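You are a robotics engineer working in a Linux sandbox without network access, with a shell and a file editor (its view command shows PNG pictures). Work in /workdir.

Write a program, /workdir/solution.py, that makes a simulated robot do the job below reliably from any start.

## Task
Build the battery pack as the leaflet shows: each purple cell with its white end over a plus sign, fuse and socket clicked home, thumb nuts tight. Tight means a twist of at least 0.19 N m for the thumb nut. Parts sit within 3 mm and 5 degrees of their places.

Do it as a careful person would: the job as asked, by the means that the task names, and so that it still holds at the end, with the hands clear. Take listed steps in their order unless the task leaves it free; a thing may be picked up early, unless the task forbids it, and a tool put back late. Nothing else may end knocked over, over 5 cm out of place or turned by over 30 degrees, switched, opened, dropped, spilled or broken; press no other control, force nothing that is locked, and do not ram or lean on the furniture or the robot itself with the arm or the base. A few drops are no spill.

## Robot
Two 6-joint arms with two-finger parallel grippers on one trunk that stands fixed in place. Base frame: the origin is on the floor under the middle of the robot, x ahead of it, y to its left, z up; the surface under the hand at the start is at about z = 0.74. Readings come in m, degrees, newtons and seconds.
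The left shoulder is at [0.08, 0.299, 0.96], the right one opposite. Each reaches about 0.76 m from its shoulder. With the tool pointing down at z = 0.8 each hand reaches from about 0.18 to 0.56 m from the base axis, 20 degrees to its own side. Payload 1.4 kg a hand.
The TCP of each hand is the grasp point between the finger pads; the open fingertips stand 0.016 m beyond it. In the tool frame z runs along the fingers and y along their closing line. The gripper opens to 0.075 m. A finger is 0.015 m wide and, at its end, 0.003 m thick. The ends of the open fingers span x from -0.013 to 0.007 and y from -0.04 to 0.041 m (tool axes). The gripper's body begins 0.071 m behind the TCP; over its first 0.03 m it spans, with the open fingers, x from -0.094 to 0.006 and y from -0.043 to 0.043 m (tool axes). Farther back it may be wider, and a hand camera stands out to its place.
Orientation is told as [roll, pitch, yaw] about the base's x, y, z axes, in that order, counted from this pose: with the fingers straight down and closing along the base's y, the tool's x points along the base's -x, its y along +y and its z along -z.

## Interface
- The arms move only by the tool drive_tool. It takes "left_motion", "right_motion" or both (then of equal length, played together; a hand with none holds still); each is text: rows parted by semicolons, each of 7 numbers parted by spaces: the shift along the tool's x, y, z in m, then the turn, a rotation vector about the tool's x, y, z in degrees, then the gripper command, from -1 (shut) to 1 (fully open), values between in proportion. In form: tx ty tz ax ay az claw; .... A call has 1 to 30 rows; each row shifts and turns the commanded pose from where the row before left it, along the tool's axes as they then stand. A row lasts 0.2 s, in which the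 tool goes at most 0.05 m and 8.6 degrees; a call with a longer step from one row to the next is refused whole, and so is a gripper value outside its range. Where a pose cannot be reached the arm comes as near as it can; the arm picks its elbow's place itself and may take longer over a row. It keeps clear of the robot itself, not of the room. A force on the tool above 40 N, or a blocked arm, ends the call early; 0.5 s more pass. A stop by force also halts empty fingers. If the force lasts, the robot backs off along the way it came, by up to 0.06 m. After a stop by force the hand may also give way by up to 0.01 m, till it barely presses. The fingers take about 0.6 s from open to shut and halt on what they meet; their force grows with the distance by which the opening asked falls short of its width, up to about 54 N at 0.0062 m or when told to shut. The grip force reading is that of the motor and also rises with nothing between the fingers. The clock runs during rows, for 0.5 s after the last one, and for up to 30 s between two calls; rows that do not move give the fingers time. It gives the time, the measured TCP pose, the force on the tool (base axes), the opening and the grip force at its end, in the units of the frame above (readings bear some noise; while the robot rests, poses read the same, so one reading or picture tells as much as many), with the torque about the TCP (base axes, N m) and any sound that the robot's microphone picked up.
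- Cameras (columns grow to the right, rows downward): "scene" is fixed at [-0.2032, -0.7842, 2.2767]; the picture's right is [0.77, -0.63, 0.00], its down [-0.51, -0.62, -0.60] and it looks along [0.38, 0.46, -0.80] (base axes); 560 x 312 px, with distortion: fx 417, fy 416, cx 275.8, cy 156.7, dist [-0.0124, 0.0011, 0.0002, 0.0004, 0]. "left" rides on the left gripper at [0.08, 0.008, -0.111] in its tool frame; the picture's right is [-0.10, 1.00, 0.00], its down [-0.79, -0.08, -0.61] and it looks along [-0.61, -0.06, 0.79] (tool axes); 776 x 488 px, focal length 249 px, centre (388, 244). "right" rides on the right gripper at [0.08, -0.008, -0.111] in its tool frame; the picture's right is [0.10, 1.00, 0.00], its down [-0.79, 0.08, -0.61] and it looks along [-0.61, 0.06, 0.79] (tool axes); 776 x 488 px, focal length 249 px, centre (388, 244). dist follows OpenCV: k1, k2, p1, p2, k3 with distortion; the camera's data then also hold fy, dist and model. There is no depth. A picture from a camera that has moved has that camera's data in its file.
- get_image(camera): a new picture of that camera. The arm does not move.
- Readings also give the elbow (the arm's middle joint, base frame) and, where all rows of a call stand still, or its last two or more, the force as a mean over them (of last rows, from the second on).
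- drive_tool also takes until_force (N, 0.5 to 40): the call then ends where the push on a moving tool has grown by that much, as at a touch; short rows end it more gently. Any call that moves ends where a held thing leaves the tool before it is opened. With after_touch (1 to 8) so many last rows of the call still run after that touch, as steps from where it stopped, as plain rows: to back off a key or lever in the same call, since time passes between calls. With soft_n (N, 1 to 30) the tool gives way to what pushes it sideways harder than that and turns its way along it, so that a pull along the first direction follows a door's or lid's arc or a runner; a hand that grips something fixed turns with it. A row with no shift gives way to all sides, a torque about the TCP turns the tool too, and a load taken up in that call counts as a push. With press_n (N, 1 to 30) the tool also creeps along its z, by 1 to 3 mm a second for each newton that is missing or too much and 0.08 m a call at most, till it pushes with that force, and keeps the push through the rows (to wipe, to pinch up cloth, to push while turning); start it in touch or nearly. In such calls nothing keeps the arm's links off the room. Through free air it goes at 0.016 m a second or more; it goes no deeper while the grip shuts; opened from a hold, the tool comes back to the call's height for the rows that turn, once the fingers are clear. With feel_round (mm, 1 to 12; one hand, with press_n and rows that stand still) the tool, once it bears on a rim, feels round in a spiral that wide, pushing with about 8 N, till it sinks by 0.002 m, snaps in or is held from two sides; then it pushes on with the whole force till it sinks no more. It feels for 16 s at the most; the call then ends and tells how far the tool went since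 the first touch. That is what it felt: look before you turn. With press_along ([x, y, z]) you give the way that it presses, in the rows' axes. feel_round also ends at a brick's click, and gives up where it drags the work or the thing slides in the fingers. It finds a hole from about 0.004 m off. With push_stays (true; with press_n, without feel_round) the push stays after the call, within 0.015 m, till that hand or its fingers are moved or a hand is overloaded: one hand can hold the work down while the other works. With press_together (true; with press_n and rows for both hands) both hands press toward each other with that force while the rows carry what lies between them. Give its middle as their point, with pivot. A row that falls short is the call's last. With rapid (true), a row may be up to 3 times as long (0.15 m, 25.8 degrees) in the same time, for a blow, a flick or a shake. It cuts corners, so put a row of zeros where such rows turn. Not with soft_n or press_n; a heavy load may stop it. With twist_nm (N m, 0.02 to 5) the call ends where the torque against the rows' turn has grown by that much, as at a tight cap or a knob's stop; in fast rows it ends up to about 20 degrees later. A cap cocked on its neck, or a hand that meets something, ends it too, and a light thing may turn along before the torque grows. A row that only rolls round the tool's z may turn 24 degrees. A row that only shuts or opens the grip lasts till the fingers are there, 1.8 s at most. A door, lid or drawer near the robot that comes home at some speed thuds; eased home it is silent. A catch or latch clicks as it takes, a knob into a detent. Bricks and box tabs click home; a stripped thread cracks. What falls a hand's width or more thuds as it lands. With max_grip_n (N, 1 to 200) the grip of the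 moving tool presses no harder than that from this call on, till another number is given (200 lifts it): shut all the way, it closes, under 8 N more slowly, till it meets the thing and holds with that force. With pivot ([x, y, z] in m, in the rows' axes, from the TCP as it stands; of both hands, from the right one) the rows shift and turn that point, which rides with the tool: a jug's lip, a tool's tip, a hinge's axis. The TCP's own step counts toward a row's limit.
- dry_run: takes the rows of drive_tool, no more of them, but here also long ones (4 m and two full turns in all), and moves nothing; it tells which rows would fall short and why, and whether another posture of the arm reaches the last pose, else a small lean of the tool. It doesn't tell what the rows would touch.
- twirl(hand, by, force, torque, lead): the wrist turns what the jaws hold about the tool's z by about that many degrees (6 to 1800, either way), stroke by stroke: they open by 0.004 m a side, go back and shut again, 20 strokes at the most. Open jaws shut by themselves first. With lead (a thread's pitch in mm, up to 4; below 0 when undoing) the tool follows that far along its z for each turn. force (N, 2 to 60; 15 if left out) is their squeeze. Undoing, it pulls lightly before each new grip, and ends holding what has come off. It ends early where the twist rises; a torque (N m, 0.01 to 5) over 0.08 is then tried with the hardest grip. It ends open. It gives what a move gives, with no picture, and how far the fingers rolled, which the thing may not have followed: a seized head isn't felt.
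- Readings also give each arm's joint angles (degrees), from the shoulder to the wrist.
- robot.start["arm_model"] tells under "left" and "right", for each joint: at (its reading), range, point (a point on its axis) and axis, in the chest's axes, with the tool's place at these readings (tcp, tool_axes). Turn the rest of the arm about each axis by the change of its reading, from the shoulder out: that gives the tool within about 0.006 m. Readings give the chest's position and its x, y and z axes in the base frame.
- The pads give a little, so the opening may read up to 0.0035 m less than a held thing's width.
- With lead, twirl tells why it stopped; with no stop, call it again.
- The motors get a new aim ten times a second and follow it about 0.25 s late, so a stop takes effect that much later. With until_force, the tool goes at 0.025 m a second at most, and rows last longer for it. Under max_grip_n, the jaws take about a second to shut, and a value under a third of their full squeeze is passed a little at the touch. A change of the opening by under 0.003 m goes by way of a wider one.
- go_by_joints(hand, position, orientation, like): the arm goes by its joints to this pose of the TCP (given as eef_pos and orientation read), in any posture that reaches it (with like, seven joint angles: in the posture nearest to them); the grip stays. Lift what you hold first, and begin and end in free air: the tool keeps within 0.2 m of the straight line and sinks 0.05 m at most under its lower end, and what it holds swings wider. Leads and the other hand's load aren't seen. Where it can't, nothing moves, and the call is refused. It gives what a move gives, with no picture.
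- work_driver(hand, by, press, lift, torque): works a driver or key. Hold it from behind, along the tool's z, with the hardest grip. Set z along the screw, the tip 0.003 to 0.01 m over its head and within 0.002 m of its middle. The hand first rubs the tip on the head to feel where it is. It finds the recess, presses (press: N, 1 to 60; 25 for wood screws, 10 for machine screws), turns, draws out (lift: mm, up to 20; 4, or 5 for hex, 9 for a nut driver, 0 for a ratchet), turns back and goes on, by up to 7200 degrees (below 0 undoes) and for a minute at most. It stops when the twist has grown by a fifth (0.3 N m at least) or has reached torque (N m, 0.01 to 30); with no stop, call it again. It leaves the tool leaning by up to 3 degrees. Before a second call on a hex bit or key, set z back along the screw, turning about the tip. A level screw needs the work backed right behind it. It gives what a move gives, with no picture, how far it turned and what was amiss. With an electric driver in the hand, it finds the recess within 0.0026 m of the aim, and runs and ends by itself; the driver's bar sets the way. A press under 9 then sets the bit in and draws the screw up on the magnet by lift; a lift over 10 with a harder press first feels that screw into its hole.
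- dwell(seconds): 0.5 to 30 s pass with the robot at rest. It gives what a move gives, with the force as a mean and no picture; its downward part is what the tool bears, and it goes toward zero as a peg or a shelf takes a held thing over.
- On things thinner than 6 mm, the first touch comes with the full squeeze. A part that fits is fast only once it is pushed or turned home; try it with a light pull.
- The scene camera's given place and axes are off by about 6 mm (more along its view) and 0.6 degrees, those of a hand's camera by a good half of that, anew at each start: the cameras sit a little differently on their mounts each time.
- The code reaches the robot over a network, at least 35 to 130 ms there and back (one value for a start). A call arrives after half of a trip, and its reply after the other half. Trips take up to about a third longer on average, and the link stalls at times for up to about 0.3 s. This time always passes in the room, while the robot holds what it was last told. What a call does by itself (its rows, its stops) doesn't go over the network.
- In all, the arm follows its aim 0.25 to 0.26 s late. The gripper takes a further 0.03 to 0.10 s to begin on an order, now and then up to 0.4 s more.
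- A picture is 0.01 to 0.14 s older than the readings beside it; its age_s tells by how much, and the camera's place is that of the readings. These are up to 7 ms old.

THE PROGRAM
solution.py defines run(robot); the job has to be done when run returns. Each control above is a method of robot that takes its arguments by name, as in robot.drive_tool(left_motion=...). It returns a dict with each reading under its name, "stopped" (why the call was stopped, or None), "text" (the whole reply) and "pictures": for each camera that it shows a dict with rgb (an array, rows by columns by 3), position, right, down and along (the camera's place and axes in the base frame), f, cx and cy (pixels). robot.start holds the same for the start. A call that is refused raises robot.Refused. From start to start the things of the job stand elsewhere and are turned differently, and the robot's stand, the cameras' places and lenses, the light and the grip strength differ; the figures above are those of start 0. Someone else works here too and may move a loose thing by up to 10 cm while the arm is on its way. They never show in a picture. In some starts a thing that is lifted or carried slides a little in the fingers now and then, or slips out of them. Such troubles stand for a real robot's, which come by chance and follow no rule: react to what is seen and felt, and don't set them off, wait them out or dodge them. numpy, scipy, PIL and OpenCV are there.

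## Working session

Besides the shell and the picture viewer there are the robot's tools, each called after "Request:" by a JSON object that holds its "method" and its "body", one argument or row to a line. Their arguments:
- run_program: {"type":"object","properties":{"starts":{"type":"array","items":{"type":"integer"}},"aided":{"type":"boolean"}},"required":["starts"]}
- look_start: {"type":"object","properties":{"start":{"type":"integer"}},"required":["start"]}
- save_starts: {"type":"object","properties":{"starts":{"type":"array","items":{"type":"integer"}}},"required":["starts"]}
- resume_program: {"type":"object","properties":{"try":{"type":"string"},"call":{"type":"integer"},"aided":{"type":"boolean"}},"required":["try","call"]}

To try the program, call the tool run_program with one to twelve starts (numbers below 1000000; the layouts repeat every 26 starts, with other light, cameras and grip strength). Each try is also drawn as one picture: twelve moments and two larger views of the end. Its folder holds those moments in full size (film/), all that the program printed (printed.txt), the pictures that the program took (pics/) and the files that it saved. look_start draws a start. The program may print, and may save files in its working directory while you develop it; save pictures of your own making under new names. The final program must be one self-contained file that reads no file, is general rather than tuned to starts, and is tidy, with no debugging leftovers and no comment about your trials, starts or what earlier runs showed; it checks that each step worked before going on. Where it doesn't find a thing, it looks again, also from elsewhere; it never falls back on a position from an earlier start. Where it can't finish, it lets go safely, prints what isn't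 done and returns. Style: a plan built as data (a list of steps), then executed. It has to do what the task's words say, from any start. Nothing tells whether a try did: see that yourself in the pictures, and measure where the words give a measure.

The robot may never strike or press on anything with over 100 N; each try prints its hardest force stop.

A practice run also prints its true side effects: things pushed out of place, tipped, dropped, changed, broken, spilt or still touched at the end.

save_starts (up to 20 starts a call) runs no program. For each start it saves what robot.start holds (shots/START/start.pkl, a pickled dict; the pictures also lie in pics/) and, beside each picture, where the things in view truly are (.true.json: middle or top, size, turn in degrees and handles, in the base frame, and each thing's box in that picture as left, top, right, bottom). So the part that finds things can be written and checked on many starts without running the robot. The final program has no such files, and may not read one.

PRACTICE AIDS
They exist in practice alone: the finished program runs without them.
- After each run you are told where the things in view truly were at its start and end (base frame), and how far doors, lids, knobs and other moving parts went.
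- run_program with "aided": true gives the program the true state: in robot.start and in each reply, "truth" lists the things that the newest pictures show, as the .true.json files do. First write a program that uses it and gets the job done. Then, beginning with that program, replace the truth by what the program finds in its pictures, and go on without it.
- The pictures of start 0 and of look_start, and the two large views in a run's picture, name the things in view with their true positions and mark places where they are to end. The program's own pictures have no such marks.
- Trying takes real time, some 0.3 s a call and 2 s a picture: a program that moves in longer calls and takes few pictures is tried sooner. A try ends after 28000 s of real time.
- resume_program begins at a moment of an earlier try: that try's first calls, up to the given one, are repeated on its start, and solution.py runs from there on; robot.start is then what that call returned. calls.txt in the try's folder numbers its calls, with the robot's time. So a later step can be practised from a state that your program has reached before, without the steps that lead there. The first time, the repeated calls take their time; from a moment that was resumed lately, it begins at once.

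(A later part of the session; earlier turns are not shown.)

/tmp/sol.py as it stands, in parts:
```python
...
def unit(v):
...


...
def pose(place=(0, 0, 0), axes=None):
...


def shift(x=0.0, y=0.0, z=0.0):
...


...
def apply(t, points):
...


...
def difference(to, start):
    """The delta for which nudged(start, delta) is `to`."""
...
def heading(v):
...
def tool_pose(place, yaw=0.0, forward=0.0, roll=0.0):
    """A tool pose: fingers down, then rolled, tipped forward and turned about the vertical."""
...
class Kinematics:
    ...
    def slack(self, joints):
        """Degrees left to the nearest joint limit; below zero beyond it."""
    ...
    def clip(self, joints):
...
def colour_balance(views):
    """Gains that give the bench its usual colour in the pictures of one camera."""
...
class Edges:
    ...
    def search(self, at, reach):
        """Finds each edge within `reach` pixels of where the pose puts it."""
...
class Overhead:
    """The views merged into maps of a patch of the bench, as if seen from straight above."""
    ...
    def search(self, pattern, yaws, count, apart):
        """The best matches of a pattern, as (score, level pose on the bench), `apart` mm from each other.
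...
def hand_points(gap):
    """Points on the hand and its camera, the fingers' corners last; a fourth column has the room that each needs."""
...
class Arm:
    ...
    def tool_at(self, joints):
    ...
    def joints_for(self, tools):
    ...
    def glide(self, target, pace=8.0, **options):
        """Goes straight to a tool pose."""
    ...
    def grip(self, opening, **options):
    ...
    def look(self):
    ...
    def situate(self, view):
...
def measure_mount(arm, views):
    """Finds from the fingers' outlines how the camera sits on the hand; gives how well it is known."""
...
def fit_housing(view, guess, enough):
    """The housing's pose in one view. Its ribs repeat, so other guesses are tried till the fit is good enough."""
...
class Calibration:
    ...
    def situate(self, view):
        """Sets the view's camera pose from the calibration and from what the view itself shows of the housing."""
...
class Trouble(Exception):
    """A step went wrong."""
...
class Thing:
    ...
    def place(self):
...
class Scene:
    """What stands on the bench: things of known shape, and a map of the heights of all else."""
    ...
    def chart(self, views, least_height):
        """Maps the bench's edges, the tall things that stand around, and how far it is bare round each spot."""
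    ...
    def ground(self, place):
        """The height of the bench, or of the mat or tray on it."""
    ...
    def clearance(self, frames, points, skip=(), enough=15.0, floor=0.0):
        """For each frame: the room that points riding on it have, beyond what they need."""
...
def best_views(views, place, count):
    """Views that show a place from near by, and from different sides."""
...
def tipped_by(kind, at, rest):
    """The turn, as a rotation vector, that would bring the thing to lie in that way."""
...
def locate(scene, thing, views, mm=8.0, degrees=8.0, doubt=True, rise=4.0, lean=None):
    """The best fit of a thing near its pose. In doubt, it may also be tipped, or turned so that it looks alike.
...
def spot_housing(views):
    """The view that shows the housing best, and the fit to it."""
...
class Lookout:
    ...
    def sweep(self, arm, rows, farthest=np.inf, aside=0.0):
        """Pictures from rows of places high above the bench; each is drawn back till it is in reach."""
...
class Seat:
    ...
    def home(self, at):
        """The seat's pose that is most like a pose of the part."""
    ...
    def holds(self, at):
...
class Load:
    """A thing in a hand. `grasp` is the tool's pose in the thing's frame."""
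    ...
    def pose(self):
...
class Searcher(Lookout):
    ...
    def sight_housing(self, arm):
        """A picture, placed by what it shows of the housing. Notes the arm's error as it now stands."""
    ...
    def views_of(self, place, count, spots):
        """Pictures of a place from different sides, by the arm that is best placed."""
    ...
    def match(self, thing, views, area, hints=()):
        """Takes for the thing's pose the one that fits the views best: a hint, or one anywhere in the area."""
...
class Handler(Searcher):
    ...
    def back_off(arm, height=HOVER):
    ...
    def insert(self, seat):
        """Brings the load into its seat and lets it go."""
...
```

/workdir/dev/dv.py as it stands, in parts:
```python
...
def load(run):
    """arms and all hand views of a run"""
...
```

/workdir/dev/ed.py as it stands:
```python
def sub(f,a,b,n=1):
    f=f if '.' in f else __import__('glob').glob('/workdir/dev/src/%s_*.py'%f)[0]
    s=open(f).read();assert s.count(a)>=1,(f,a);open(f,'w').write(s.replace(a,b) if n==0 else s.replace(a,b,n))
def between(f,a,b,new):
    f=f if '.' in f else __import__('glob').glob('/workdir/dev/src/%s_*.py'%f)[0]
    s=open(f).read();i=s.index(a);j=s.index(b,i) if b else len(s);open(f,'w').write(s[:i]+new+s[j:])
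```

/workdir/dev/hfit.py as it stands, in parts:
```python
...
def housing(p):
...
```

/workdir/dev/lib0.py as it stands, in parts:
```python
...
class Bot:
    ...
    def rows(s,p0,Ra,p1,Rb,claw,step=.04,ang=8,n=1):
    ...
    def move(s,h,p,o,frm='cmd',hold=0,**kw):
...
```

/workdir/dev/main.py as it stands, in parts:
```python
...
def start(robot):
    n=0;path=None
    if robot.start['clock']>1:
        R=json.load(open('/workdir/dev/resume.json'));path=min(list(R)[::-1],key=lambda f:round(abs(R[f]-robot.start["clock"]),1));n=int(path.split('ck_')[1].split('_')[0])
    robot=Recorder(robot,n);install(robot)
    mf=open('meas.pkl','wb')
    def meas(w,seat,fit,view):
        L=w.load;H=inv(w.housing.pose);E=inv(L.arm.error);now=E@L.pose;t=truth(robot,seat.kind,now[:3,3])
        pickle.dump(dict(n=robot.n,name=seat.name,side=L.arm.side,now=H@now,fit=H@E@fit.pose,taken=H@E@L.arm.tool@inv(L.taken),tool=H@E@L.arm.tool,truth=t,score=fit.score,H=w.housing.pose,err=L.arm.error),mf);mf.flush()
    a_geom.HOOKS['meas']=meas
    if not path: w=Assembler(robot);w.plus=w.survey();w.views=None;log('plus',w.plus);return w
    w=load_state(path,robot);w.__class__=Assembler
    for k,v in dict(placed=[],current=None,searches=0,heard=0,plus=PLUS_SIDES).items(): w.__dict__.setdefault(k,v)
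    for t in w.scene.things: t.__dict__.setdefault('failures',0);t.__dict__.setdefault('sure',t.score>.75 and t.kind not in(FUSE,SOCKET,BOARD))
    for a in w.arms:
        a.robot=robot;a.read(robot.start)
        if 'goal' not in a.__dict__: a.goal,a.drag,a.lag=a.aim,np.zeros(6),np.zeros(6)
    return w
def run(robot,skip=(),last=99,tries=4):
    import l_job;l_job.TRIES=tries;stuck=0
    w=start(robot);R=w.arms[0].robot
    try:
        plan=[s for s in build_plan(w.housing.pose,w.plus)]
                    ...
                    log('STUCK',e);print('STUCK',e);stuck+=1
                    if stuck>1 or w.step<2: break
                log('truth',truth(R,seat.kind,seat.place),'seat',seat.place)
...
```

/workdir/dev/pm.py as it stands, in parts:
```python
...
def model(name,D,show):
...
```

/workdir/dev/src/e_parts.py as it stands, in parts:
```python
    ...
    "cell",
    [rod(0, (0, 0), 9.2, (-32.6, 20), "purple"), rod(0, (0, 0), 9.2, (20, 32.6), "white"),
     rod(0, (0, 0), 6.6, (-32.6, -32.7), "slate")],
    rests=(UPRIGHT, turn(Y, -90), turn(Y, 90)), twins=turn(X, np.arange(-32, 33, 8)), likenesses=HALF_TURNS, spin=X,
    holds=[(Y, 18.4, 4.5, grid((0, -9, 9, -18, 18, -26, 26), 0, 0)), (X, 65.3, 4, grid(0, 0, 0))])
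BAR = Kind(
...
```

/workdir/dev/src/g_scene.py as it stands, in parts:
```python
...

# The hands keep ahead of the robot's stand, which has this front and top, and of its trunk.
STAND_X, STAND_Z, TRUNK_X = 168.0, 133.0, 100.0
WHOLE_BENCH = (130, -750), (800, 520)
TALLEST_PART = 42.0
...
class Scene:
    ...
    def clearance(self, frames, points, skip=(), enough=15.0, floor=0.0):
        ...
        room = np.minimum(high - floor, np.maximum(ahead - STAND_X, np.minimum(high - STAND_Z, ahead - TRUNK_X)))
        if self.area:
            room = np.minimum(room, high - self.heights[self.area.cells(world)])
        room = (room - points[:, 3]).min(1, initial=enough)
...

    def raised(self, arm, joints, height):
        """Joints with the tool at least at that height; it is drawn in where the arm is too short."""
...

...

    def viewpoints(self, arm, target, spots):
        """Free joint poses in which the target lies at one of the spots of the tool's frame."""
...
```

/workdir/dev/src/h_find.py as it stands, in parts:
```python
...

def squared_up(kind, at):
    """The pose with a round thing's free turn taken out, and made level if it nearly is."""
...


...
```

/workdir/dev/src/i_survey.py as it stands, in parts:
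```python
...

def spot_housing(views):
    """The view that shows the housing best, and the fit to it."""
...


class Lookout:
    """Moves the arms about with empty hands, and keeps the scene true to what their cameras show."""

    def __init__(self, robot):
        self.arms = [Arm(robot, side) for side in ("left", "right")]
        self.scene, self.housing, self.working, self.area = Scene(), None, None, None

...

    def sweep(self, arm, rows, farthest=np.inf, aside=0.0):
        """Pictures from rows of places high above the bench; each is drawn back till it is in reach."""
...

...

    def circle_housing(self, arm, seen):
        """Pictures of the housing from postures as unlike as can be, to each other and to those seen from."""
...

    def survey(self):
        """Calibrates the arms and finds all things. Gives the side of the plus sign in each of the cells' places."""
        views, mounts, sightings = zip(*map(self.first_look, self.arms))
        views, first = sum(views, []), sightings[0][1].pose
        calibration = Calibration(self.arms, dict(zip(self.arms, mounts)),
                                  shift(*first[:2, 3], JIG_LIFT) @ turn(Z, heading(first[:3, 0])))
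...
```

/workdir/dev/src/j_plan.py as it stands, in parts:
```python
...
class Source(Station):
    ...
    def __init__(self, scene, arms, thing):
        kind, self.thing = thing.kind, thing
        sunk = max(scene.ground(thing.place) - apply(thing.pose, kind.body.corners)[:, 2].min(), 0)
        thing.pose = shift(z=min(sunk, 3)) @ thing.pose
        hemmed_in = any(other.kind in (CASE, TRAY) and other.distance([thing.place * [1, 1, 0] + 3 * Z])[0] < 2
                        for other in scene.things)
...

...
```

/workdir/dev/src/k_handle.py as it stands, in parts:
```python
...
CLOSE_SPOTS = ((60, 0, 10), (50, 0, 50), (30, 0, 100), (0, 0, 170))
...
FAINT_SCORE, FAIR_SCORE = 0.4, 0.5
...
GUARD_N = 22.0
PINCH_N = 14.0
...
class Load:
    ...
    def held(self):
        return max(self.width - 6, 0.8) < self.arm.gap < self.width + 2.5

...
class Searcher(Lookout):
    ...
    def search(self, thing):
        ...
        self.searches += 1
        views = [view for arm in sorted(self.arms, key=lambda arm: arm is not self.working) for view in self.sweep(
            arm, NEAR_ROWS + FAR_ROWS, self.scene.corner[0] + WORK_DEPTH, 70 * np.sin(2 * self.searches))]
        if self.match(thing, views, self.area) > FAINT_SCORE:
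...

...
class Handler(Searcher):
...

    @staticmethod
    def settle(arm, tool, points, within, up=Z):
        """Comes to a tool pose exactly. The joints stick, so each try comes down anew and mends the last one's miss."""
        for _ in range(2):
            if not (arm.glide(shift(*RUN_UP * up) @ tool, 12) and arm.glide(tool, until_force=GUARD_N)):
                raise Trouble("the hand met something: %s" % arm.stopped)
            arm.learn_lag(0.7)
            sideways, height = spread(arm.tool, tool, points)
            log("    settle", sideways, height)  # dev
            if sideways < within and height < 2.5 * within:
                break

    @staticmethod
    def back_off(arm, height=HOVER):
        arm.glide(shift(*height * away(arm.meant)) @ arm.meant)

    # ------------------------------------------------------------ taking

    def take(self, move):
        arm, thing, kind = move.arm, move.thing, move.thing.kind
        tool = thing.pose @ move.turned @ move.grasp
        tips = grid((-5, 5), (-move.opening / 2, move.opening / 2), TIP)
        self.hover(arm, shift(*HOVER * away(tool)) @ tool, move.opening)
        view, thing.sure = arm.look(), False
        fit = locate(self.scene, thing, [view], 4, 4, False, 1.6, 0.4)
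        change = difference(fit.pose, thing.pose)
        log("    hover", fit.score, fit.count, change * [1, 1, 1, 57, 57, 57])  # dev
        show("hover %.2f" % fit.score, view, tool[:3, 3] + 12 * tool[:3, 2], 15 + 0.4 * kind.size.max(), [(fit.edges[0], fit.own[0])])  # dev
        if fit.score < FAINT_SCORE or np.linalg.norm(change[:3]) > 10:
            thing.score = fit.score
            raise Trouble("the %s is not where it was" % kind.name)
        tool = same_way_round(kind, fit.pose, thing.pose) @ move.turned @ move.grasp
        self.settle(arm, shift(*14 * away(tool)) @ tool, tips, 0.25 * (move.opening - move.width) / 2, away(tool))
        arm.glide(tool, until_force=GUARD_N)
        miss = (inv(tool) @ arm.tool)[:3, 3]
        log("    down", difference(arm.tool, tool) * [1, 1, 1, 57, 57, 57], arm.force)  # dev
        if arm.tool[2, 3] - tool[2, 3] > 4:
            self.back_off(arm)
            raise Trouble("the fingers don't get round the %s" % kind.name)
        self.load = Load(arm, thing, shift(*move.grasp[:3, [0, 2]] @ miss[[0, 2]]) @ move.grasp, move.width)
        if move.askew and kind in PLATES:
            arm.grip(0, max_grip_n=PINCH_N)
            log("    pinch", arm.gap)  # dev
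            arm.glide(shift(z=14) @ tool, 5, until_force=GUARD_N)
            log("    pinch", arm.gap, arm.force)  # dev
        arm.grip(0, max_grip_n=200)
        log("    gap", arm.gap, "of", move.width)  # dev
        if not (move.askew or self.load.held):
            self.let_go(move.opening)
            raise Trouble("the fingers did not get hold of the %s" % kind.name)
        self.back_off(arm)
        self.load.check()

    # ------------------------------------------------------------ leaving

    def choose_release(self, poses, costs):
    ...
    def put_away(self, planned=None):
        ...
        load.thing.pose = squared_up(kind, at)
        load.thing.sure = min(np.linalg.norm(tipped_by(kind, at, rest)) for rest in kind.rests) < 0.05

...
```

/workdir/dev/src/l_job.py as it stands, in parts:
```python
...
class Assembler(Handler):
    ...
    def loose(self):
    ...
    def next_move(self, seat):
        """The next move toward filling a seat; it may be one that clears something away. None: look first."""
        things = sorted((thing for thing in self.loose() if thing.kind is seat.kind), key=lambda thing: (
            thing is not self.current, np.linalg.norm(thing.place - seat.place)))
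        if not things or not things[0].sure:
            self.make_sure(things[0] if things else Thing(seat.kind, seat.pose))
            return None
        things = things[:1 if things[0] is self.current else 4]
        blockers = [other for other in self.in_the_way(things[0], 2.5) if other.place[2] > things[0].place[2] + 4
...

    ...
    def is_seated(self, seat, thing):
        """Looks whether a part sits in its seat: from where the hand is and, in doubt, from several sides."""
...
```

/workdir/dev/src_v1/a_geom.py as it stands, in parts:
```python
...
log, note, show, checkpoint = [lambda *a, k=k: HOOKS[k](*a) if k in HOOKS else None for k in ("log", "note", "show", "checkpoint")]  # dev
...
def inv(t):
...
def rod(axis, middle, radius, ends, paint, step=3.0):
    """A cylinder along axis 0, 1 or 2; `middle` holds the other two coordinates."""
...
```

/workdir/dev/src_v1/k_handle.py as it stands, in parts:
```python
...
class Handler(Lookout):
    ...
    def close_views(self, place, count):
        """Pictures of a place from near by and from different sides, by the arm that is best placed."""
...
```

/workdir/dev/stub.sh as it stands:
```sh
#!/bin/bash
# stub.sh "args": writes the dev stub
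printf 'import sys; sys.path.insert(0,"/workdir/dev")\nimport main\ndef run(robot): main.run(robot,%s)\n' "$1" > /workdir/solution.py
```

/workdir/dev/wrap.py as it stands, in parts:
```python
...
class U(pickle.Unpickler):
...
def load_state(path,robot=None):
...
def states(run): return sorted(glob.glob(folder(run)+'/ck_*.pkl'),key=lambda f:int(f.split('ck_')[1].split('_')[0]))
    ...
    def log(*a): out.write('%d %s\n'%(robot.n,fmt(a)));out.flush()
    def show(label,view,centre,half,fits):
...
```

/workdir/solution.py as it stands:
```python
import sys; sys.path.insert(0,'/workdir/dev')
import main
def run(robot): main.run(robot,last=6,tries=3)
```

```bash
cd /workdir/dev; cat > e1.py <<'EOF'
from ed import *
sub('g','''# The hands keep ahead of the robot's stand, which has this front and top, and of its trunk.
STAND_X, STAND_Z, TRUNK_X = 168.0, 133.0, 100.0
''','''# The hands keep ahead of the robot's stand, which has this front and top, and of its trunk and shoulders.
STAND_X, STAND_Z, TRUNK_X = 168.0, 133.0, 100.0
SHOULDER_X, SHOULDER_Y, SHOULDER_Z, SHOULDER_RADIUS = 60.0, 299.0, 262.0, 80.0
''')
sub('g','''        if self.area:
            room = np.minimum(room, high - self.heights''','''        shoulder = np.hypot(ahead - SHOULDER_X, np.abs(world[..., 1]) - SHOULDER_Y) - SHOULDER_RADIUS
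        room = np.minimum(room, np.maximum(shoulder, high - SHOULDER_Z))
        if self.area:
            room = np.minimum(room, high - self.heights''')
between('g','    def raised(','    def viewpoints','''    @staticmethod
    def raised(arm, joints, height, drawn_in=0.0):
        """Joints with the tool at least at that height, and drawn in by so much; by more where the arm is too short."""
        tool = arm.tool_at(joints)
        rise = max(height - tool[2, 3], 0)
        inward = unit((arm.model.foot - tool[:3, 3]) * [1, 1, 0])
        options = arm.joints_for(np.array([shift(*rise * (Z + k * inward) + drawn_in * inward) @ tool
                                           for k in (0, 0.15, 0.3, 0.6)]))
        return arm.model.clip(options[np.argmax(np.minimum(arm.model.slack(options), 1))])

    def way(self, arm, goal, points, skip=()):
        """Joint waypoints to the goal that keep the points clear of all things, also of unseen parts.

        The way is as low and as straight as it can be. It may begin in a tight spot, but then gets no tighter."""
        start, best = arm.goal, (-np.inf,)
        straight = [(height, 0, 0) for height in (0, 55, 70, 85, 100, 120, 145, 180, 220)]
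        bent = [(height, *bend) for bend in ((50, 50), (0, 70), (70, 0), (120, 120), (-50, -50), (0, -80), (-80, 0))
                for height in (90, 145, 220)]
        for height, leaving, arriving in straight + bent:
            corners = np.array([self.raised(arm, joints, height, drawn_in) for joints, drawn_in in (
                (start, 0), (start, leaving), (goal, arriving), (goal, 0))])
            path = np.vstack([np.linspace(a, b, int(np.abs(b - a).max() / 1.5) + 1) for a, b in zip(corners, corners[1:])])
            rooms = self.clearance(arm.tool_at(np.r_[path, corners[-1:]]), points, skip, floor=TALLEST_PART - 12)
            room = rooms.min()
            if room < 0 and height >= 90:
                room = max(room, min(rooms[np.argmax(rooms >= 0):].min(), room - rooms[0] + 1, 0))
            if room > best[0] + 2 * (best[0] >= 0):
                best = room, height, corners
            if room >= 12 or best[0] >= 5 and (height, leaving, arriving) == straight[-1]:
                break
        room, height, corners = best
        if room < 0:
            raise Trouble("there is no free way for the %s arm" % arm.side)
        rising = [self.raised(arm, start, z) for z in np.arange(arm.tool_at(start)[2, 3], height, 25)[1:]]
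        sinking = [self.raised(arm, goal, z) for z in np.arange(arm.tool_at(goal)[2, 3], height, 25)[1:]]
        return np.array([*rising, *corners, *sinking[::-1], goal])

''')
between('i','def spot_housing','class Lookout','''def spot_housing(views, hint=None):
    """The view that shows the housing best, and the fit to it."""
    matches = [(*match, view) for view in views for match in
               Overhead([view], (300, -420), (720, 320)).search(HOUSING_PATTERN, np.arange(-20, 21, 2), 1, 0)]
    matches = [match[1:] for match in sorted(matches, key=lambda match: -match[0])[:3]]
    matches += [] if hint is None else [(hint, view) for view in best_views(views, hint[:3, 3], 2)]
    fits = [(view, fit_housing(view, at, 0.75)) for at, view in matches]
    note("   spot", [(round(f.share, 2), f.count, f.pose[:3, 3].round()) for v, f in fits])  # dev
    fits = [(view, fit) for view, fit in fits if fit.share > 0.5 and fit.support > 150]
    return max(fits, key=lambda pair: pair[1].share * pair[1].support, default=None)


''')
between('i','    def sweep(','    def circle_housing','''    def sweep(self, arm, rows, aside=0.0, ys=None):
        """Pictures from rows of places high above the bench; each is drawn back till it is in reach."""
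        views = []
        for k, y in enumerate(np.add(ys or SWEEP_YS[arm.side], aside)):
            for x, forward in rows[::(-1) ** k]:
                yaw = 0.4 * heading((x, y) - arm.model.foot[:2])
                tools = np.array([tool_pose((min(x, self.farthest) - back, y, 190), yaw, forward)
                                  for back in range(0, 200, 10)])
                joints = arm.joints_for(tools)
                easy = (arm.model.slack(joints) > 6) & (self.scene.clearance(tools, hand_points(FULL_GAP)) > 0)
                if easy.any():
                    self.go(arm, joints[easy.argmax()], (75, 50, 25, 8)[len(views) % 4], hand_points(FULL_GAP))
                    views.append(arm.look())
        return views

    def first_look(self, arm):
        """An arm's first pictures, and how well they tell its camera's seat."""
        views = self.sweep(arm, NEAR_ROWS)
        arm.balance, information = colour_balance(views), measure_mount(arm, views)
        for view in views:
            arm.situate(view)
        glimpse = Scene()
        glimpse.chart(views, 0)
        self.farthest = glimpse.corner[0] + WORK_DEPTH
        return views + self.sweep(arm, FAR_ROWS), information

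    def first_sightings(self, views):
        """Each arm's best sight of the housing. One that has none looks again, where the other has seen it."""
        sightings = {arm: spot_housing([view for view in views if view.arm is arm]) for arm in self.arms}
        for aside, arm in itertools.product((0, -70, 70), self.arms[::-1]):
            if not sightings[arm]:
                hint = next((sighting[1].pose for sighting in sightings.values() if sighting), None)
                if hint is None:
                    more = self.sweep(arm, FAR_ROWS, aside or 35)
                else:
                    x, y = hint[:2, 3]
                    more = self.sweep(arm, ((x - 70, 0), (x - 15, 10)), aside, (y + 70 * arm.sign, y))
                sightings[arm] = spot_housing(more, hint)
                views += more
        if not all(sightings.values()):
            raise Trouble("the housing was not found")
        return list(sightings.values())

''')
sub('i','''        views, mounts, sightings = zip(*map(self.first_look, self.arms))
        views, first = sum(views, []), sightings[0][1].pose
''','''        views, mounts = zip(*map(self.first_look, self.arms))
        views = sum(views, [])
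        sightings = self.first_sightings(views)
        first = sightings[0][1].pose
''')
sub('i','self.scene, self.housing, self.working, self.area = Scene(), None, None, None','self.scene, self.housing, self.working, self.area, self.farthest = Scene(), None, None, None, np.inf')
sub('k','''self.sweep(
            arm, NEAR_ROWS + FAR_ROWS, self.scene.corner[0] + WORK_DEPTH, 70 * np.sin(2 * self.searches))]''','''self.sweep(
            arm, NEAR_ROWS + FAR_ROWS, 70 * np.sin(2 * self.searches))]''')
sub('e','''[rod(0, (0, 0), 9.2, (-32.6, 20), "purple"), rod(0, (0, 0), 9.2, (20, 32.6), "white"),''','''[rod(0, (0, 0), 9.12, (-32.6, 20), "purple"), rod(0, (0, 0), 9.12, (20, 32.6), "white"),''')
sub('e','(Y, 18.4, 4.5, grid','(Y, 18.4, 3.8, grid')
sub('j','''        sunk = max(scene.ground(thing.place) - apply(thing.pose, kind.body.corners)[:, 2].min(), 0)
        thing.pose = shift(z=min(sunk, 3)) @ thing.pose
''','''        sunk = scene.ground(thing.place) - apply(thing.pose, kind.body.corners)[:, 2].min()
        thing.pose = shift(z=min(sunk, 4) * (sunk > -2.5 * lies_level(thing))) @ thing.pose
''')
sub('h','''def squared_up(''','''def lies_level(thing):
    return min(np.linalg.norm(tipped_by(thing.kind, thing.pose, rest)) for rest in thing.kind.rests) < 0.05


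def squared_up(''')
sub('k','load.thing.sure = min(np.linalg.norm(tipped_by(kind, at, rest)) for rest in kind.rests) < 0.05','load.thing.sure = lies_level(load.thing)')
sub('k','4, 4, False, 1.6, 0.4)','4, 4, False, 1.0, 0.4)')
sub('k','log("    hover", fit.score,','log("    hover", fit.score, fit.share,')
sub('k','if fit.score < FAINT_SCORE or np.linalg.norm(change[:3]) > 10:','if fit.score < FAINT_SCORE and fit.share < 0.55 * arm.sharpness or np.linalg.norm(change[:3]) > 10:')
between('k','        miss = (inv(tool) @ arm.tool)[:3, 3]','        if not (move.askew or','''        log("    down", difference(arm.tool, tool) * [1, 1, 1, 57, 57, 57], arm.force)  # dev
        if arm.tool[2, 3] - tool[2, 3] > 4:
            self.back_off(arm)
            raise Trouble("the fingers don't get round the %s" % kind.name)
        miss = (inv(tool) @ arm.tool)[:3, 3]
        if move.askew and kind in PLATES:
            arm.grip(0, max_grip_n=PINCH_N)
            log("    pinch", arm.gap)  # dev
            arm.glide(shift(z=14) @ tool, 5, until_force=GUARD_N)
            log("    pinch", arm.gap, arm.force)  # dev
        arm.grip(0, max_grip_n=200)
        log("    gap", arm.gap, "of", move.width)  # dev
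        if not move.askew and arm.gap > move.width + 0.8:
            arm.grip(move.opening)
            arm.glide(shift(z=tool[2, 3] - arm.tool[2, 3] + 1.5) @ shift(z=1.0) @ arm.meant)
            miss = (inv(tool) @ arm.tool)[:3, 3] / 2
            arm.grip(0)
            log("    again gap", arm.gap, "of", move.width, miss)  # dev
        self.load = Load(arm, thing, shift(*move.grasp[:3, [0, 2]] @ miss[[0, 2]]) @ move.grasp, move.width)
''')
sub('k','''            arm.glide(shift(z=tool[2, 3] - arm.tool[2, 3] + 1.5) @ shift(z=1.0) @ arm.meant)
''','''            arm.glide(shift(z=2.5) @ arm.meant)
''')
sub('k','self.width - 6, 0.8) < self.arm.gap < self.width + 2.5','self.width - 6, 0.8) < self.arm.gap < self.width + 1.8')
sub('l','''        things = sorted((thing for thing in self.loose() if thing.kind is seat.kind), key=lambda thing: (
            thing is not self.current, np.linalg.norm(thing.place - seat.place)))
''','''        things = sorted((thing for thing in self.loose() if thing.kind is seat.kind), key=lambda thing: (
            thing is not self.current, lies_level(thing), np.linalg.norm(thing.place - seat.place)))
''')
sub('l','things = things[:1 if things[0] is self.current else 4]','things = things[:4 if things[0] is not self.current and lies_level(things[0]) else 1]')
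sub('main.py',"for k,v in dict(placed=[],","for k,v in dict(farthest=w.scene.corner[0]+300,placed=[],")
EOF
python e1.py; python - <<'EOF'
import sys;sys.path.insert(0,'/workdir/dev')
from wrap import *
from l_job import *
w=load_state(states('029_start3')[-1]);a=w.arms[0];S=w.scene;print(a.model.foot)
t=time.time();W=S.way(a,a.joints_for(tool_pose((230, 470 * a.sign, 230), 40 * a.sign)),hand_points(75));print(a.tool_at(W)[:,:3,3],time.time()-t)
for x,f in NEAR_ROWS:
  print([S.clearance(tool_pose((x,y,190),0.4*heading((x,y)-a.model.foot[:2]),f),hand_points(75)) for y in (410,340,299,270,200,0)])
for r in ('029_start3','029_start5','029_start8','029_start9','029_start7'):
  w=load_state(states(r)[0]);print(r,[(t.place.round(),lies_level(t)) for t in w.scene.things if t.kind is CELL])
EOF
./lg.sh 029_start8 86 400 2 | head -30
```

```text
[ 59.8 299.8 219.9]
[[535.7  17.2 135.7]
 [475.5  52.9 135.7]
 [229.9 469.9 230. ]
 [229.9 469.9 230. ]
 [230.  470.  230. ]] 0.25536251068115234
[array([15.]), array([15.]), array([15.]), array([15.]), array([15.]), array([15.])]
[array([15.]), array([15.]), array([15.]), array([15.]), array([15.]), array([15.])]
029_start3 [(array([291., 266.,  12.]), True), (array([409., 199.,  11.]), False), (array([288., 309.,  12.]), True), (array([294., 224.,  13.]), True), (array([367., 356.,  13.]), True), (array([371., 271.,  13.]), True), (array([370., 314.,  12.]), True), (array([231., 372.,  12.]), False)]
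029_start5 [(array([323., 299.,  12.]), True), (array([328.,  99.,   8.]), True), (array([317., 341.,  13.]), True), (array([311., 383.,  12.]), True), (array([238., 330.,  13.]), True), (array([250., 246.,  14.]), True), (array([243., 288.,  15.]), True), (array([228., 397.,  13.]), False)]
029_start8 [(array([320.,  58.,  12.]), True), (array([316.,  99.,  13.]), True), (array([389., 189.,  12.]), True), (array([392., 149.,  13.]), True), (array([312., 141.,  14.]), True), (array([400.,  65.,  12.]), True), (array([396., 106.,  13.]), True), (array([263., 207.,  13.]), False)]
029_start9 [(array([471., 308.,  12.]), False), (array([442., 240.,  13.]), True), (array([440., 198.,  12.]), True), (array([362., 244.,  12.]), True), (array([288., 297.,   7.]), True), (array([357., 160.,  12.]), True), (array([360., 202.,  12.]), True), (array([424.,  56.,   7.]), False)]
029_start7 [(array([295., 101.,  12.]), True), (array([297., 143.,  13.]), True), (array([407., 223.,  13.]), True), (array([299., 185.,  12.]), True), (array([379., 182.,  12.]), True), (array([375.,  97.,  13.]), True), (array([377., 140.,  13.]), True), (array([211., 240.,  10.]), True)]
86 H [469.8 -187.5 2 ] -0.44 [(16, 1.09, 0.77), (17, 1.02, 0.71)]
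86 found 24 hou0.00 mat0.68 lid0.80 bar0.70 nut0.88 cel0.84 fus0.82 cel0.82 cel0.80 cel0.79 nut0.79 cel0.79 cel0.79 nut0.78 cel0.77 red0.69 cel0.68 soc0.63 boa0.62 blu0.61 nut0.53 tra0.81 ra
86 marks [[0.8899999856948853, 0.949999988079071, 0.0, 0.0, 0.9300000071525574, 0.9399999976158142, 0.0, 0.05000000074505806], [0.33000001311302185, 0.05999999865889549, 0.8500000238418579, 
86 plus [1 1 -1 -1 1 1 -1 -1]
86 ===== blue plate t 180 cpu 46
92 match blue plate 0.61 -> [0.7] [0.4 -0.6 1.2 0.1 -1.1 0.1]
92 plan first 0.05 last 0.77 direct 2.63
92 move blue plate [544 94 22] right w 5.20 open 19.20 skew 0 cost 0.94 joints [32 71 27 54 -29 -44] direct
96 hover 0.29 212 [-0.6 -0.9 -1.1 0.1 0.2 -0.4]
96 TROUBLE the blue plate is not where it was
107 match blue plate 0.29 -> [0.82] [0 0.3 -1.2 -0.2 -0.1 0 ]
113 match blue plate 0.82 -> [0.67] [0.7 1.3 0.8 -0.6 -0.3 0.2]
113 plan first 0.38 last 0.77 direct 3.24
113 move blue plate [544 96 22] right w 5.20 open 19.20 skew 0 cost 0.46 joints [30 67 33 60 -24 -49] direct
117 hover 0.28 204 [-0.9 -1.2 -0.8 0.1 0.2 -0.5]
117 TROUBLE the blue plate is not where it was
128 match blue plate 0.28 -> [0.83] [-0.8 -1.1 -0.7 0.6 0.3 -0.2]
134 match blue plate 0.83 -> [0.65] [0.7 0.4 1.5 0 -0.4 0.1]
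134 plan first 0.41 last 0.77 direct 3.17
134 move blue plate [544 95 23] right w 5.20 open 19.20 skew 0 cost 1.48 joints [33 71 27 54 -29 -44] direct
138 hover 0.30 207 [-2.8 -0.1 -1.2 0.2 0.4 -0.2]
138 TROUBLE the blue plate is not where it was
138 STUCK the blue plate could not be put in
139 ===== end t 284 cpu 54
139 mem 198
```

```bash
cd /workdir/dev; cat > e1.py <<'EOF'
from ed import *
between('k','    def look_closely(','    def search(','''    def close_views(self, thing):
        return self.views_of(thing.place + 60 * (thing.kind.size.max() > 100) * Z, 3, CLOSE_SPOTS)

    def look_closely(self, thing, views=None):
        """Looks at a thing's place from near by. Gives how well the thing is seen there."""
        reach = 35 + thing.kind.size.max() / 2
        return self.match(thing, views or self.close_views(thing), (thing.place - reach, thing.place + reach), [thing.pose])

''')
between('l','    def is_seated(','    def bed_in','''    def is_seated(self, seat, thing):
        """Looks whether a part sits in its seat: from where the hand is and, in doubt, from several sides."""
        def seen_in_seat(views):
            thing.pose = seat.home(left)
            fit = locate(self.scene, thing, views, 1.2, 2, seat.kind in (CELL, SOCKET), 4, 4)
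            [show("seat %.2f" % fit.score, view, seat.place, 25 + 0.45 * seat.kind.size.max(), [(e, o)]) for view, e, o in zip(views, fit.edges, fit.own)]  # dev
            log("  seat", fit.score, fit.share, "miss", *seat.miss(fit.pose), difference(fit.pose, seat.home(fit.pose)) * [1, 1, 1, 57, 57, 57])  # dev
            thing.pose, thing.score = fit.pose, fit.score
            return fit.score * seat.holds(fit.pose)

        left = thing.pose
        if seen_in_seat([self.sight_housing(self.working)]) > FAIR_SCORE + 0.05:
            return True
        views = self.close_views(thing)
        score, seated = seen_in_seat(views), thing.pose
        if score > FAIR_SCORE + 0.05:
            return True
        thing.pose = left
        thing.sure = self.look_closely(thing, views) > FAIR_SCORE
        log("  seat", thing.score, "miss", *seat.miss(thing.pose), difference(thing.pose, seat.home(thing.pose)) * [1, 1, 1, 57, 57, 57])  # dev
        if score > max(thing.score - 0.08, 0.3):
            thing.pose, thing.score = seated, max(score, FAINT_SCORE + 0.01)
        return seat.holds(thing.pose) and thing.score > FAINT_SCORE

''')
EOF
python e1.py; cat resume.json | tr ',' '\n' | tail -12; ./lg.sh 026_start7 300 400 0; python - <<'EOF'
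import sys;sys.path.insert(0,'/workdir/dev')
from wrap import *
from l_job import *
for f in states('026_start7')[-2:]+states('028_start7'):
  w=load_state(f);print(f,w.step,[t.kind.name for t in w.placed],w.load)
EOF
```

```text
{"/workdir/runs/018_start7/ck_86_blueplate.pkl": 135.6
 "/workdir/runs/023_start7/ck_86_fuse.pkl": 135.3
 "/workdir/runs/023_start7/ck_121_heldfuse.pkl": 223.6
 "/workdir/runs/023_start7/ck_150_socket.pkl": 270.3
 "/workdir/runs/023_start7/ck_209_board.pkl": 404.3
 "/workdir/runs/023_start7/ck_254_lid.pkl": 468.5
 "/workdir/runs/023_start7/ck_268_heldlid.pkl": 493.5
 "/workdir/runs/023_start7/ck_341_end.pkl": 658.5
 "/workdir/runs/026_start7/ck_365_on.pkl": 699.6}352 now [-0.5 -1.9 -0.8] (([440., -316., 8]), 19.0, 4)
355 now [-0.3 -0.5 1.1] (([440., -316., 8]), 19.0, 4)
360 now [1 0.5 -0.2] (([442., -275., 75]), -18.0, 1)
360 ===== over t 23 cpu 3
361 down 4 [0.8 0.2 -4.6] [-0.3 -0.2 0.6] (([442., -275., 71]), -18.0, 1)
362 down 7 [0.1 -0.6 -6 ] [-0.4 -0.4 5.5] (([442., -275., 69]), -18.0, 1)
363 down 9 [-0.1 -0.9 -6.3] [0.9 0.7 8.2] (([442., -275., 69]), -18.0, 1)
364 felt [-0.9 -2.2 -13.7 -0.2 0.2 0 ] [-0.6 0.7 4 ] (([441., -276., 61]), -18.0, 0) 4.30
365 ===== on t 33 cpu 4
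365 (([441., -276., 61]), -18.0, 0)
366 twirl [4.5 2.8 -10.8 -0.6 0.3 7.4] (([441., -276., 60]), -10.0, 0) 728.90
367 twirl [6.1 3.2 -6.4 -1 0 14.1] (([441., -276., 59]), 2.0, 0) 759.30
368 twirl [4.4 0.2 -7.4 -0.7 0.4 -0.1] (([441., -276., 58]), 1.0, 0) 825.40
369 twirl [-0.3 -0.4 -8.3 0 -0.5 -56.7] (([441., -276., 57]), -13.0, 0) 883.90
370 twirl [11.4 2.5 -7.7 -1.2 -1.5 -3 ] (([441., -276., 57]), 105.0, 0) 938.00
371 (([440., -316., 8]), 19.0, 4)
371 ===== end t 198 cpu 5Traceback (most recent call last):
  File "<stdin>", line 5, in <module>
AttributeError: 'Handler' object has no attribute 'step'. Did you mean: 'sweep'?
```

```bash
cd /workdir/dev; sed -i 's/if stuck>1 or w.step<2: break/if stuck>2 or w.step<2: break/' main.py; ./stub.sh "skip=range(10),last=16,tries=3"; python -c "
import main"
```

```text
(no output)
```

Request:
{"method": "run_program", "body": {
  "starts": [3,5,6,7,8,9],
  "aided": true
}}

```text
start 3: the program ran to its end; ended at 1198 s after 540 calls; force stops 0; side effects: none; picture: runs/030_start3/film.png
truly, at the start (base frame, m): battery cell middle [0.376, 0.351, 0.753], turned -87.0 degrees; battery cell middle [0.378, 0.309, 0.753], turned -87.0 degrees; battery cell middle [0.381, 0.267, 0.753], turned -87.0 degrees; battery cell middle [0.416, 0.195, 0.753], turned 7.0 degrees; battery cell middle [0.242, 0.368, 0.753], turned 55.0 degrees; battery cell middle [0.299, 0.305, 0.753], turned -87.0 degrees; battery cell middle [0.301, 0.263, 0.753], turned -87.0 degrees; battery cell middle [0.303, 0.221, 0.753], turned -87.0 degrees; contact plate middle [0.508, 0.275, 0.761], turned -92.0 degrees; contact plate middle [0.552, 0.274, 0.761], turned -92.0 degrees; control board middle [0.319, -0.403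, 0.764], turned 111.0 degrees; hold-down bar middle [0.308, -0.349, 0.747], turned -78.0 degrees; pack lid middle [0.308, -0.058, 0.759], turned -79.0 degrees; fuse middle [0.465, -0.318, 0.75], turned -116.0 degrees; output socket middle [0.496, -0.38, 0.762], turned 0.0 degrees; thumb nut middle [0.437, -0.226, 0.747], turned -175.0 degrees
truly, at the end (base frame, m): battery cell middle [0.376, 0.351, 0.753], turned -87.0 degrees; battery cell middle [0.378, 0.309, 0.753], turned -87.0 degrees; battery cell middle [0.381, 0.267, 0.753], turned -87.0 degrees; battery cell middle [0.416, 0.195, 0.753], turned 7.0 degrees; battery cell middle [0.242, 0.368, 0.753], turned 55.0 degrees; battery cell middle [0.303, 0.221, 0.753], turned -87.0 degrees; contact plate middle [0.508, 0.275, 0.761], turned -92.0 degrees; contact plate middle [0.552, 0.274, 0.761], turned -92.0 degrees; control board middle [0.486, -0.127, 0.772], turned -90.0 degrees; hold-down bar middle [0.468, 0.008, 0.776], turned 90.0 degrees; pack lid middle [0.468, -0.032, 0.791], turned -90.0 degrees; fuse middle [0.446, -0.107, 0.767], turned 90.0 degrees; output socket middle [0.437, -0.136, 0.766], turned -90.0 degrees; thumb nut middle [0.437, -0.226, 0.747], turned -175.0 degrees; thumb nut middle [0.61, -0.372, 0.747], turned -141.0 degrees; thumb nut middle [0.495, 0.109, 0.795], turned 28.0 degrees
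fuse: the fuse does not sit in its place
thumb nut 1: the thumb nut 1 does not sit in its place
thumb nut 1: the thumb nut 1 does not go in
thumb nut 1: the thumb nut 1 does not sit in its place
STUCK the thumb nut 1 could not be put in
done

start 5: the program ran to its end; ended at 1034 s after 504 calls; force stops 0; side effects: none; picture: runs/030_start5/film.png
truly, at the start (base frame, m): battery cell middle [0.321, 0.379, 0.753], turned -82.0 degrees; battery cell middle [0.326, 0.338, 0.753], turned -82.0 degrees; battery cell middle [0.332, 0.296, 0.753], turned -82.0 degrees; battery cell middle [0.335, 0.096, 0.749], turned -163.0 degrees; battery cell middle [0.238, 0.393, 0.753], turned -19.0 degrees; battery cell middle [0.247, 0.326, 0.753], turned -82.0 degrees; battery cell middle [0.253, 0.285, 0.753], turned -82.0 degrees; battery cell middle [0.259, 0.243, 0.753], turned -82.0 degrees; contact plate middle [0.488, 0.329, 0.761], turned -95.0 degrees; contact plate middle [0.532, 0.325, 0.761], turned -95.0 degrees; control board middle [0.176, -0.157, 0.75], turned 80.0 degrees; hold-down bar middle [0.252, -0.315, 0.747], turned -98.0 degrees; pack lid middle [0.258, 0.017, 0.759], turned -90.0 degrees; fuse middle [0.438, -0.271, 0.75], turned -15.0 degrees; output socket middle [0.456, -0.392, 0.762], turned -22.0 degrees; thumb nut middle [0.396, -0.184, 0.748], turned 125.0 degrees
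truly, at the end (base frame, m): battery cell middle [0.321, 0.379, 0.753], turned -82.0 degrees; battery cell middle [0.326, 0.338, 0.753], turned -82.0 degrees; battery cell middle [0.332, 0.296, 0.753], turned -82.0 degrees; battery cell middle [0.335, 0.096, 0.749], turned -163.0 degrees; battery cell middle [0.238, 0.393, 0.753], turned -19.0 degrees; battery cell middle [0.247, 0.326, 0.753], turned -82.0 degrees; battery cell middle [0.253, 0.285, 0.753], turned -82.0 degrees; battery cell middle [0.259, 0.243, 0.753], turned -82.0 degrees; contact plate middle [0.488, 0.329, 0.761], turned -95.0 degrees; contact plate middle [0.532, 0.325, 0.761], turned -95.0 degrees; control board middle [0.176, -0.157, 0.75], turned 80.0 degrees; hold-down bar middle [0.418, 0.059, 0.776], turned -90.0 degrees; pack lid middle [0.419, 0.018, 0.791], turned -90.0 degrees; fuse middle [0.396, -0.057, 0.767], turned 90.0 degrees; output socket middle [0.387, -0.086, 0.766], turned -91.0 degrees; thumb nut middle [0.445, 0.16, 0.795], turned 171.0 degrees
board: the board is not to be found
board: the board is not to be found
board: the board is not to be found
STUCK the board could not be put in
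done

start 6: the program ran to its end; ended at 1431 s after 628 calls; force stops 0; side effects: none; picture: runs/030_start6/film.png
truly, at the start (base frame, m): battery cell middle [0.373, 0.435, 0.753], turned -90.0 degrees; battery cell middle [0.373, 0.393, 0.753], turned -90.0 degrees; battery cell middle [0.373, 0.351, 0.753], turned -90.0 degrees; battery cell middle [0.412, 0.264, 0.749], turned 94.0 degrees; battery cell middle [0.291, 0.459, 0.753], turned 32.0 degrees; battery cell middle [0.293, 0.393, 0.753], turned -90.0 degrees; battery cell middle [0.293, 0.351, 0.753], turned -90.0 degrees; battery cell middle [0.235, 0.258, 0.749], turned 117.0 degrees; contact plate middle [0.519, 0.361, 0.761], turned -72.0 degrees; contact plate middle [0.561, 0.375, 0.761], turned -72.0 degrees; control board middle [0.337, -0.162, 0.762], turned 49.0 degrees; hold-down bar middle [0.32, -0.202, 0.747], turned 90.0 degrees; pack lid middle [0.346, 0.073, 0.759], turned -83.0 degrees; fuse middle [0.495, -0.239, 0.75], turned -38.0 degrees; output socket middle [0.634, -0.359, 0.756], turned -55.0 degrees; thumb nut middle [0.546, -0.3, 0.753], turned -165.0 degrees
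truly, at the end (base frame, m): battery cell middle [0.373, 0.435, 0.753], turned -90.0 degrees; battery cell middle [0.373, 0.393, 0.753], turned -90.0 degrees; battery cell middle [0.373, 0.351, 0.753], turned -90.0 degrees; battery cell middle [0.412, 0.264, 0.749], turned 94.0 degrees; battery cell middle [0.291, 0.459, 0.753], turned 32.0 degrees; battery cell middle [0.293, 0.393, 0.753], turned -90.0 degrees; battery cell middle [0.293, 0.351, 0.753], turned -90.0 degrees; battery cell middle [0.235, 0.258, 0.749], turned 117.0 degrees; contact plate middle [0.519, 0.361, 0.761], turned -72.0 degrees; contact plate middle [0.561, 0.375, 0.761], turned -72.0 degrees; control board middle [0.486, -0.027, 0.772], turned -89.0 degrees; hold-down bar middle [0.319, -0.202, 0.747], turned 90.0 degrees; pack lid middle [0.468, 0.068, 0.791], turned -90.0 degrees; fuse middle [0.446, -0.006, 0.767], turned 90.0 degrees; output socket middle [0.436, -0.036, 0.766], turned -90.0 degrees; thumb nut middle [0.546, -0.3, 0.753], turned -165.0 degrees
bar: the bar can't be reached
bar: the bar can't be reached
bar: the bar can't be reached
STUCK the bar could not be put in
fuse: the fuse does not sit in its place
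socket: the socket does not sit in its place
socket: the socket can't be reached
socket: no grasp takes the socket to its place
STUCK the socket could not be put in
thumb nut 1: the thumb nut 1 does not sit in its place
done

start 7: the program ran to its end; ended at 1042 s after 453 calls; force stops 0; side effects: none; picture: runs/030_start7/film.png
truly, at the start (base frame, m): battery cell middle [0.408, 0.227, 0.753], turned 89.0 degrees; battery cell middle [0.382, 0.186, 0.753], turned -92.0 degrees; battery cell middle [0.38, 0.144, 0.753], turned -92.0 degrees; battery cell middle [0.379, 0.102, 0.753], turned -92.0 degrees; battery cell middle [0.214, 0.241, 0.749], turned -167.0 degrees; battery cell middle [0.302, 0.188, 0.753], turned -92.0 degrees; battery cell middle [0.3, 0.146, 0.753], turned -92.0 degrees; battery cell middle [0.299, 0.104, 0.753], turned -92.0 degrees; contact plate middle [0.493, 0.174, 0.761], turned -100.0 degrees; contact plate middle [0.537, 0.167, 0.761], turned -100.0 degrees; control board middle [0.575, -0.526, 0.75], turned 125.0 degrees; hold-down bar middle [0.274, -0.416, 0.747], turned 81.0 degrees; pack lid middle [0.332, -0.112, 0.759], turned -90.0 degrees; fuse middle [0.475, -0.486, 0.75], turned 95.0 degrees; output socket middle [0.61, -0.609, 0.756], turned -57.0 degrees; thumb nut middle [0.44, -0.316, 0.748], turned 19.0 degrees
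truly, at the end (base frame, m): battery cell middle [0.408, 0.227, 0.753], turned 89.0 degrees; battery cell middle [0.382, 0.186, 0.753], turned -92.0 degrees; battery cell middle [0.38, 0.144, 0.753], turned -92.0 degrees; battery cell middle [0.379, 0.102, 0.753], turned -92.0 degrees; battery cell middle [0.214, 0.241, 0.749], turned -167.0 degrees; contact plate middle [0.493, 0.174, 0.761], turned -100.0 degrees; contact plate middle [0.537, 0.167, 0.761], turned -100.0 degrees; control board middle [0.485, -0.227, 0.772], turned -90.0 degrees; hold-down bar middle [0.467, -0.092, 0.776], turned -90.0 degrees; pack lid middle [0.467, -0.133, 0.791], turned -90.0 degrees; fuse middle [0.446, -0.207, 0.767], turned 90.0 degrees; output socket middle [0.436, -0.236, 0.766], turned -90.0 degrees; thumb nut middle [0.44, -0.316, 0.748], turned 19.0 degrees; thumb nut middle [0.447, -0.399, 0.753], turned -78.0 degrees; thumb nut middle [0.495, 0.01, 0.795], turned 5.0 degrees; thumb nut middle [0.432, -0.554, 0.753], turned 136.0 degrees
socket: the socket is not where it was
done

start 8: the program ran to its end; ended at 1226 s after 514 calls; force stops 1, the hardest at 50 N; side effects: none; picture: runs/030_start8/film.png
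truly, at the start (base frame, m): battery cell middle [0.385, 0.192, 0.753], turned -85.0 degrees; battery cell middle [0.389, 0.15, 0.753], turned -85.0 degrees; battery cell middle [0.393, 0.109, 0.753], turned -85.0 degrees; battery cell middle [0.397, 0.067, 0.753], turned -85.0 degrees; battery cell middle [0.26, 0.208, 0.753], turned 48.0 degrees; battery cell middle [0.309, 0.143, 0.753], turned -85.0 degrees; battery cell middle [0.313, 0.101, 0.753], turned -85.0 degrees; battery cell middle [0.317, 0.059, 0.753], turned -85.0 degrees; contact plate middle [0.496, 0.102, 0.761], turned -96.0 degrees; contact plate middle [0.54, 0.098, 0.761], turned -96.0 degrees; control board middle [0.562, -0.246, 0.75], turned 167.0 degrees; hold-down bar middle [0.339, -0.543, 0.747], turned 82.0 degrees; pack lid middle [0.328, -0.224, 0.759], turned -96.0 degrees; fuse middle [0.486, -0.482, 0.75], turned -95.0 degrees; output socket middle [0.621, -0.573, 0.756], turned -166.0 degrees; thumb nut middle [0.44, -0.607, 0.751], turned 38.0 degrees
truly, at the end (base frame, m): battery cell middle [0.385, 0.192, 0.753], turned -85.0 degrees; battery cell middle [0.389, 0.15, 0.753], turned -85.0 degrees; battery cell middle [0.393, 0.109, 0.753], turned -85.0 degrees; battery cell middle [0.397, 0.067, 0.753], turned -85.0 degrees; battery cell middle [0.26, 0.208, 0.753], turned 48.0 degrees; battery cell middle [0.309, 0.143, 0.753], turned -85.0 degrees; battery cell middle [0.313, 0.101, 0.753], turned -85.0 degrees; battery cell middle [0.317, 0.059, 0.753], turned -85.0 degrees; contact plate middle [0.496, 0.102, 0.761], turned -96.0 degrees; contact plate middle [0.54, 0.098, 0.761], turned -96.0 degrees; control board middle [0.486, -0.276, 0.772], turned -90.0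 degrees; hold-down bar middle [0.468, -0.141, 0.776], turned -90.0 degrees; pack lid middle [0.468, -0.183, 0.791], turned -90.0 degrees; fuse middle [0.446, -0.257, 0.767], turned 90.0 degrees; output socket middle [0.437, -0.286, 0.766], turned -90.0 degrees; thumb nut middle [0.44, -0.607, 0.751], turned 38.0 degrees
lid: the lid does not go in
lid: the lid is not where it was
done

start 9: the program ran to its end; ended at 981 s after 408 calls; force stops 0; side effects: none; picture: runs/030_start9/film.png
truly, at the start (base frame, m): battery cell middle [0.465, 0.317, 0.753], turned -12.0 degrees; battery cell middle [0.44, 0.248, 0.753], turned -92.0 degrees; battery cell middle [0.438, 0.206, 0.753], turned -92.0 degrees; battery cell middle [0.427, 0.065, 0.749], turned -149.0 degrees; battery cell middle [0.284, 0.3, 0.749], turned 179.0 degrees; battery cell middle [0.36, 0.251, 0.753], turned -92.0 degrees; battery cell middle [0.358, 0.209, 0.753], turned -92.0 degrees; battery cell middle [0.357, 0.167, 0.753], turned -92.0 degrees; contact plate middle [0.546, 0.211, 0.761], turned -86.0 degrees; contact plate middle [0.59, 0.214, 0.761], turned -86.0 degrees; control board middle [0.348, -0.452, 0.759], turned 93.0 degrees; hold-down bar middle [0.323, -0.389, 0.747], turned 93.0 degrees; pack lid middle [0.327, -0.071, 0.759], turned -84.0 degrees; fuse middle [0.533, -0.381, 0.75], turned -12.0 degrees; output socket middle [0.556, -0.43, 0.762], turned -5.0 degrees; thumb nut middle [0.438, -0.252, 0.747], turned -70.0 degrees
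truly, at the end (base frame, m): battery cell middle [0.284, 0.3, 0.749], turned 179.0 degrees; battery cell middle [0.358, 0.209, 0.753], turned -92.0 degrees; battery cell middle [0.357, 0.167, 0.753], turned -92.0 degrees; contact plate middle [0.546, 0.211, 0.761], turned -86.0 degrees; contact plate middle [0.59, 0.214, 0.761], turned -86.0 degrees; control board middle [0.536, -0.176, 0.772], turned -90.0 degrees; hold-down bar middle [0.517, -0.041, 0.776], turned -90.0 degrees; pack lid middle [0.518, -0.083, 0.791], turned -90.0 degrees; fuse middle [0.496, -0.157, 0.767], turned 90.0 degrees; output socket middle [0.486, -0.186, 0.766], turned -90.0 degrees; thumb nut middle [0.438, -0.252, 0.747], turned -70.0 degrees; thumb nut middle [0.473, -0.367, 0.753], turned 90.0 degrees; thumb nut middle [0.545, 0.06, 0.795], turned 145.0 degrees; thumb nut middle [0.644, -0.458, 0.747], turned -24.0 degrees; black test lead middle [0.358, -0.607, 0.742]; black plug middle [0.475, -0.551, 0.746], turned -90.0 degrees
fuse: the fingers did not get hold of the fuse
done
```

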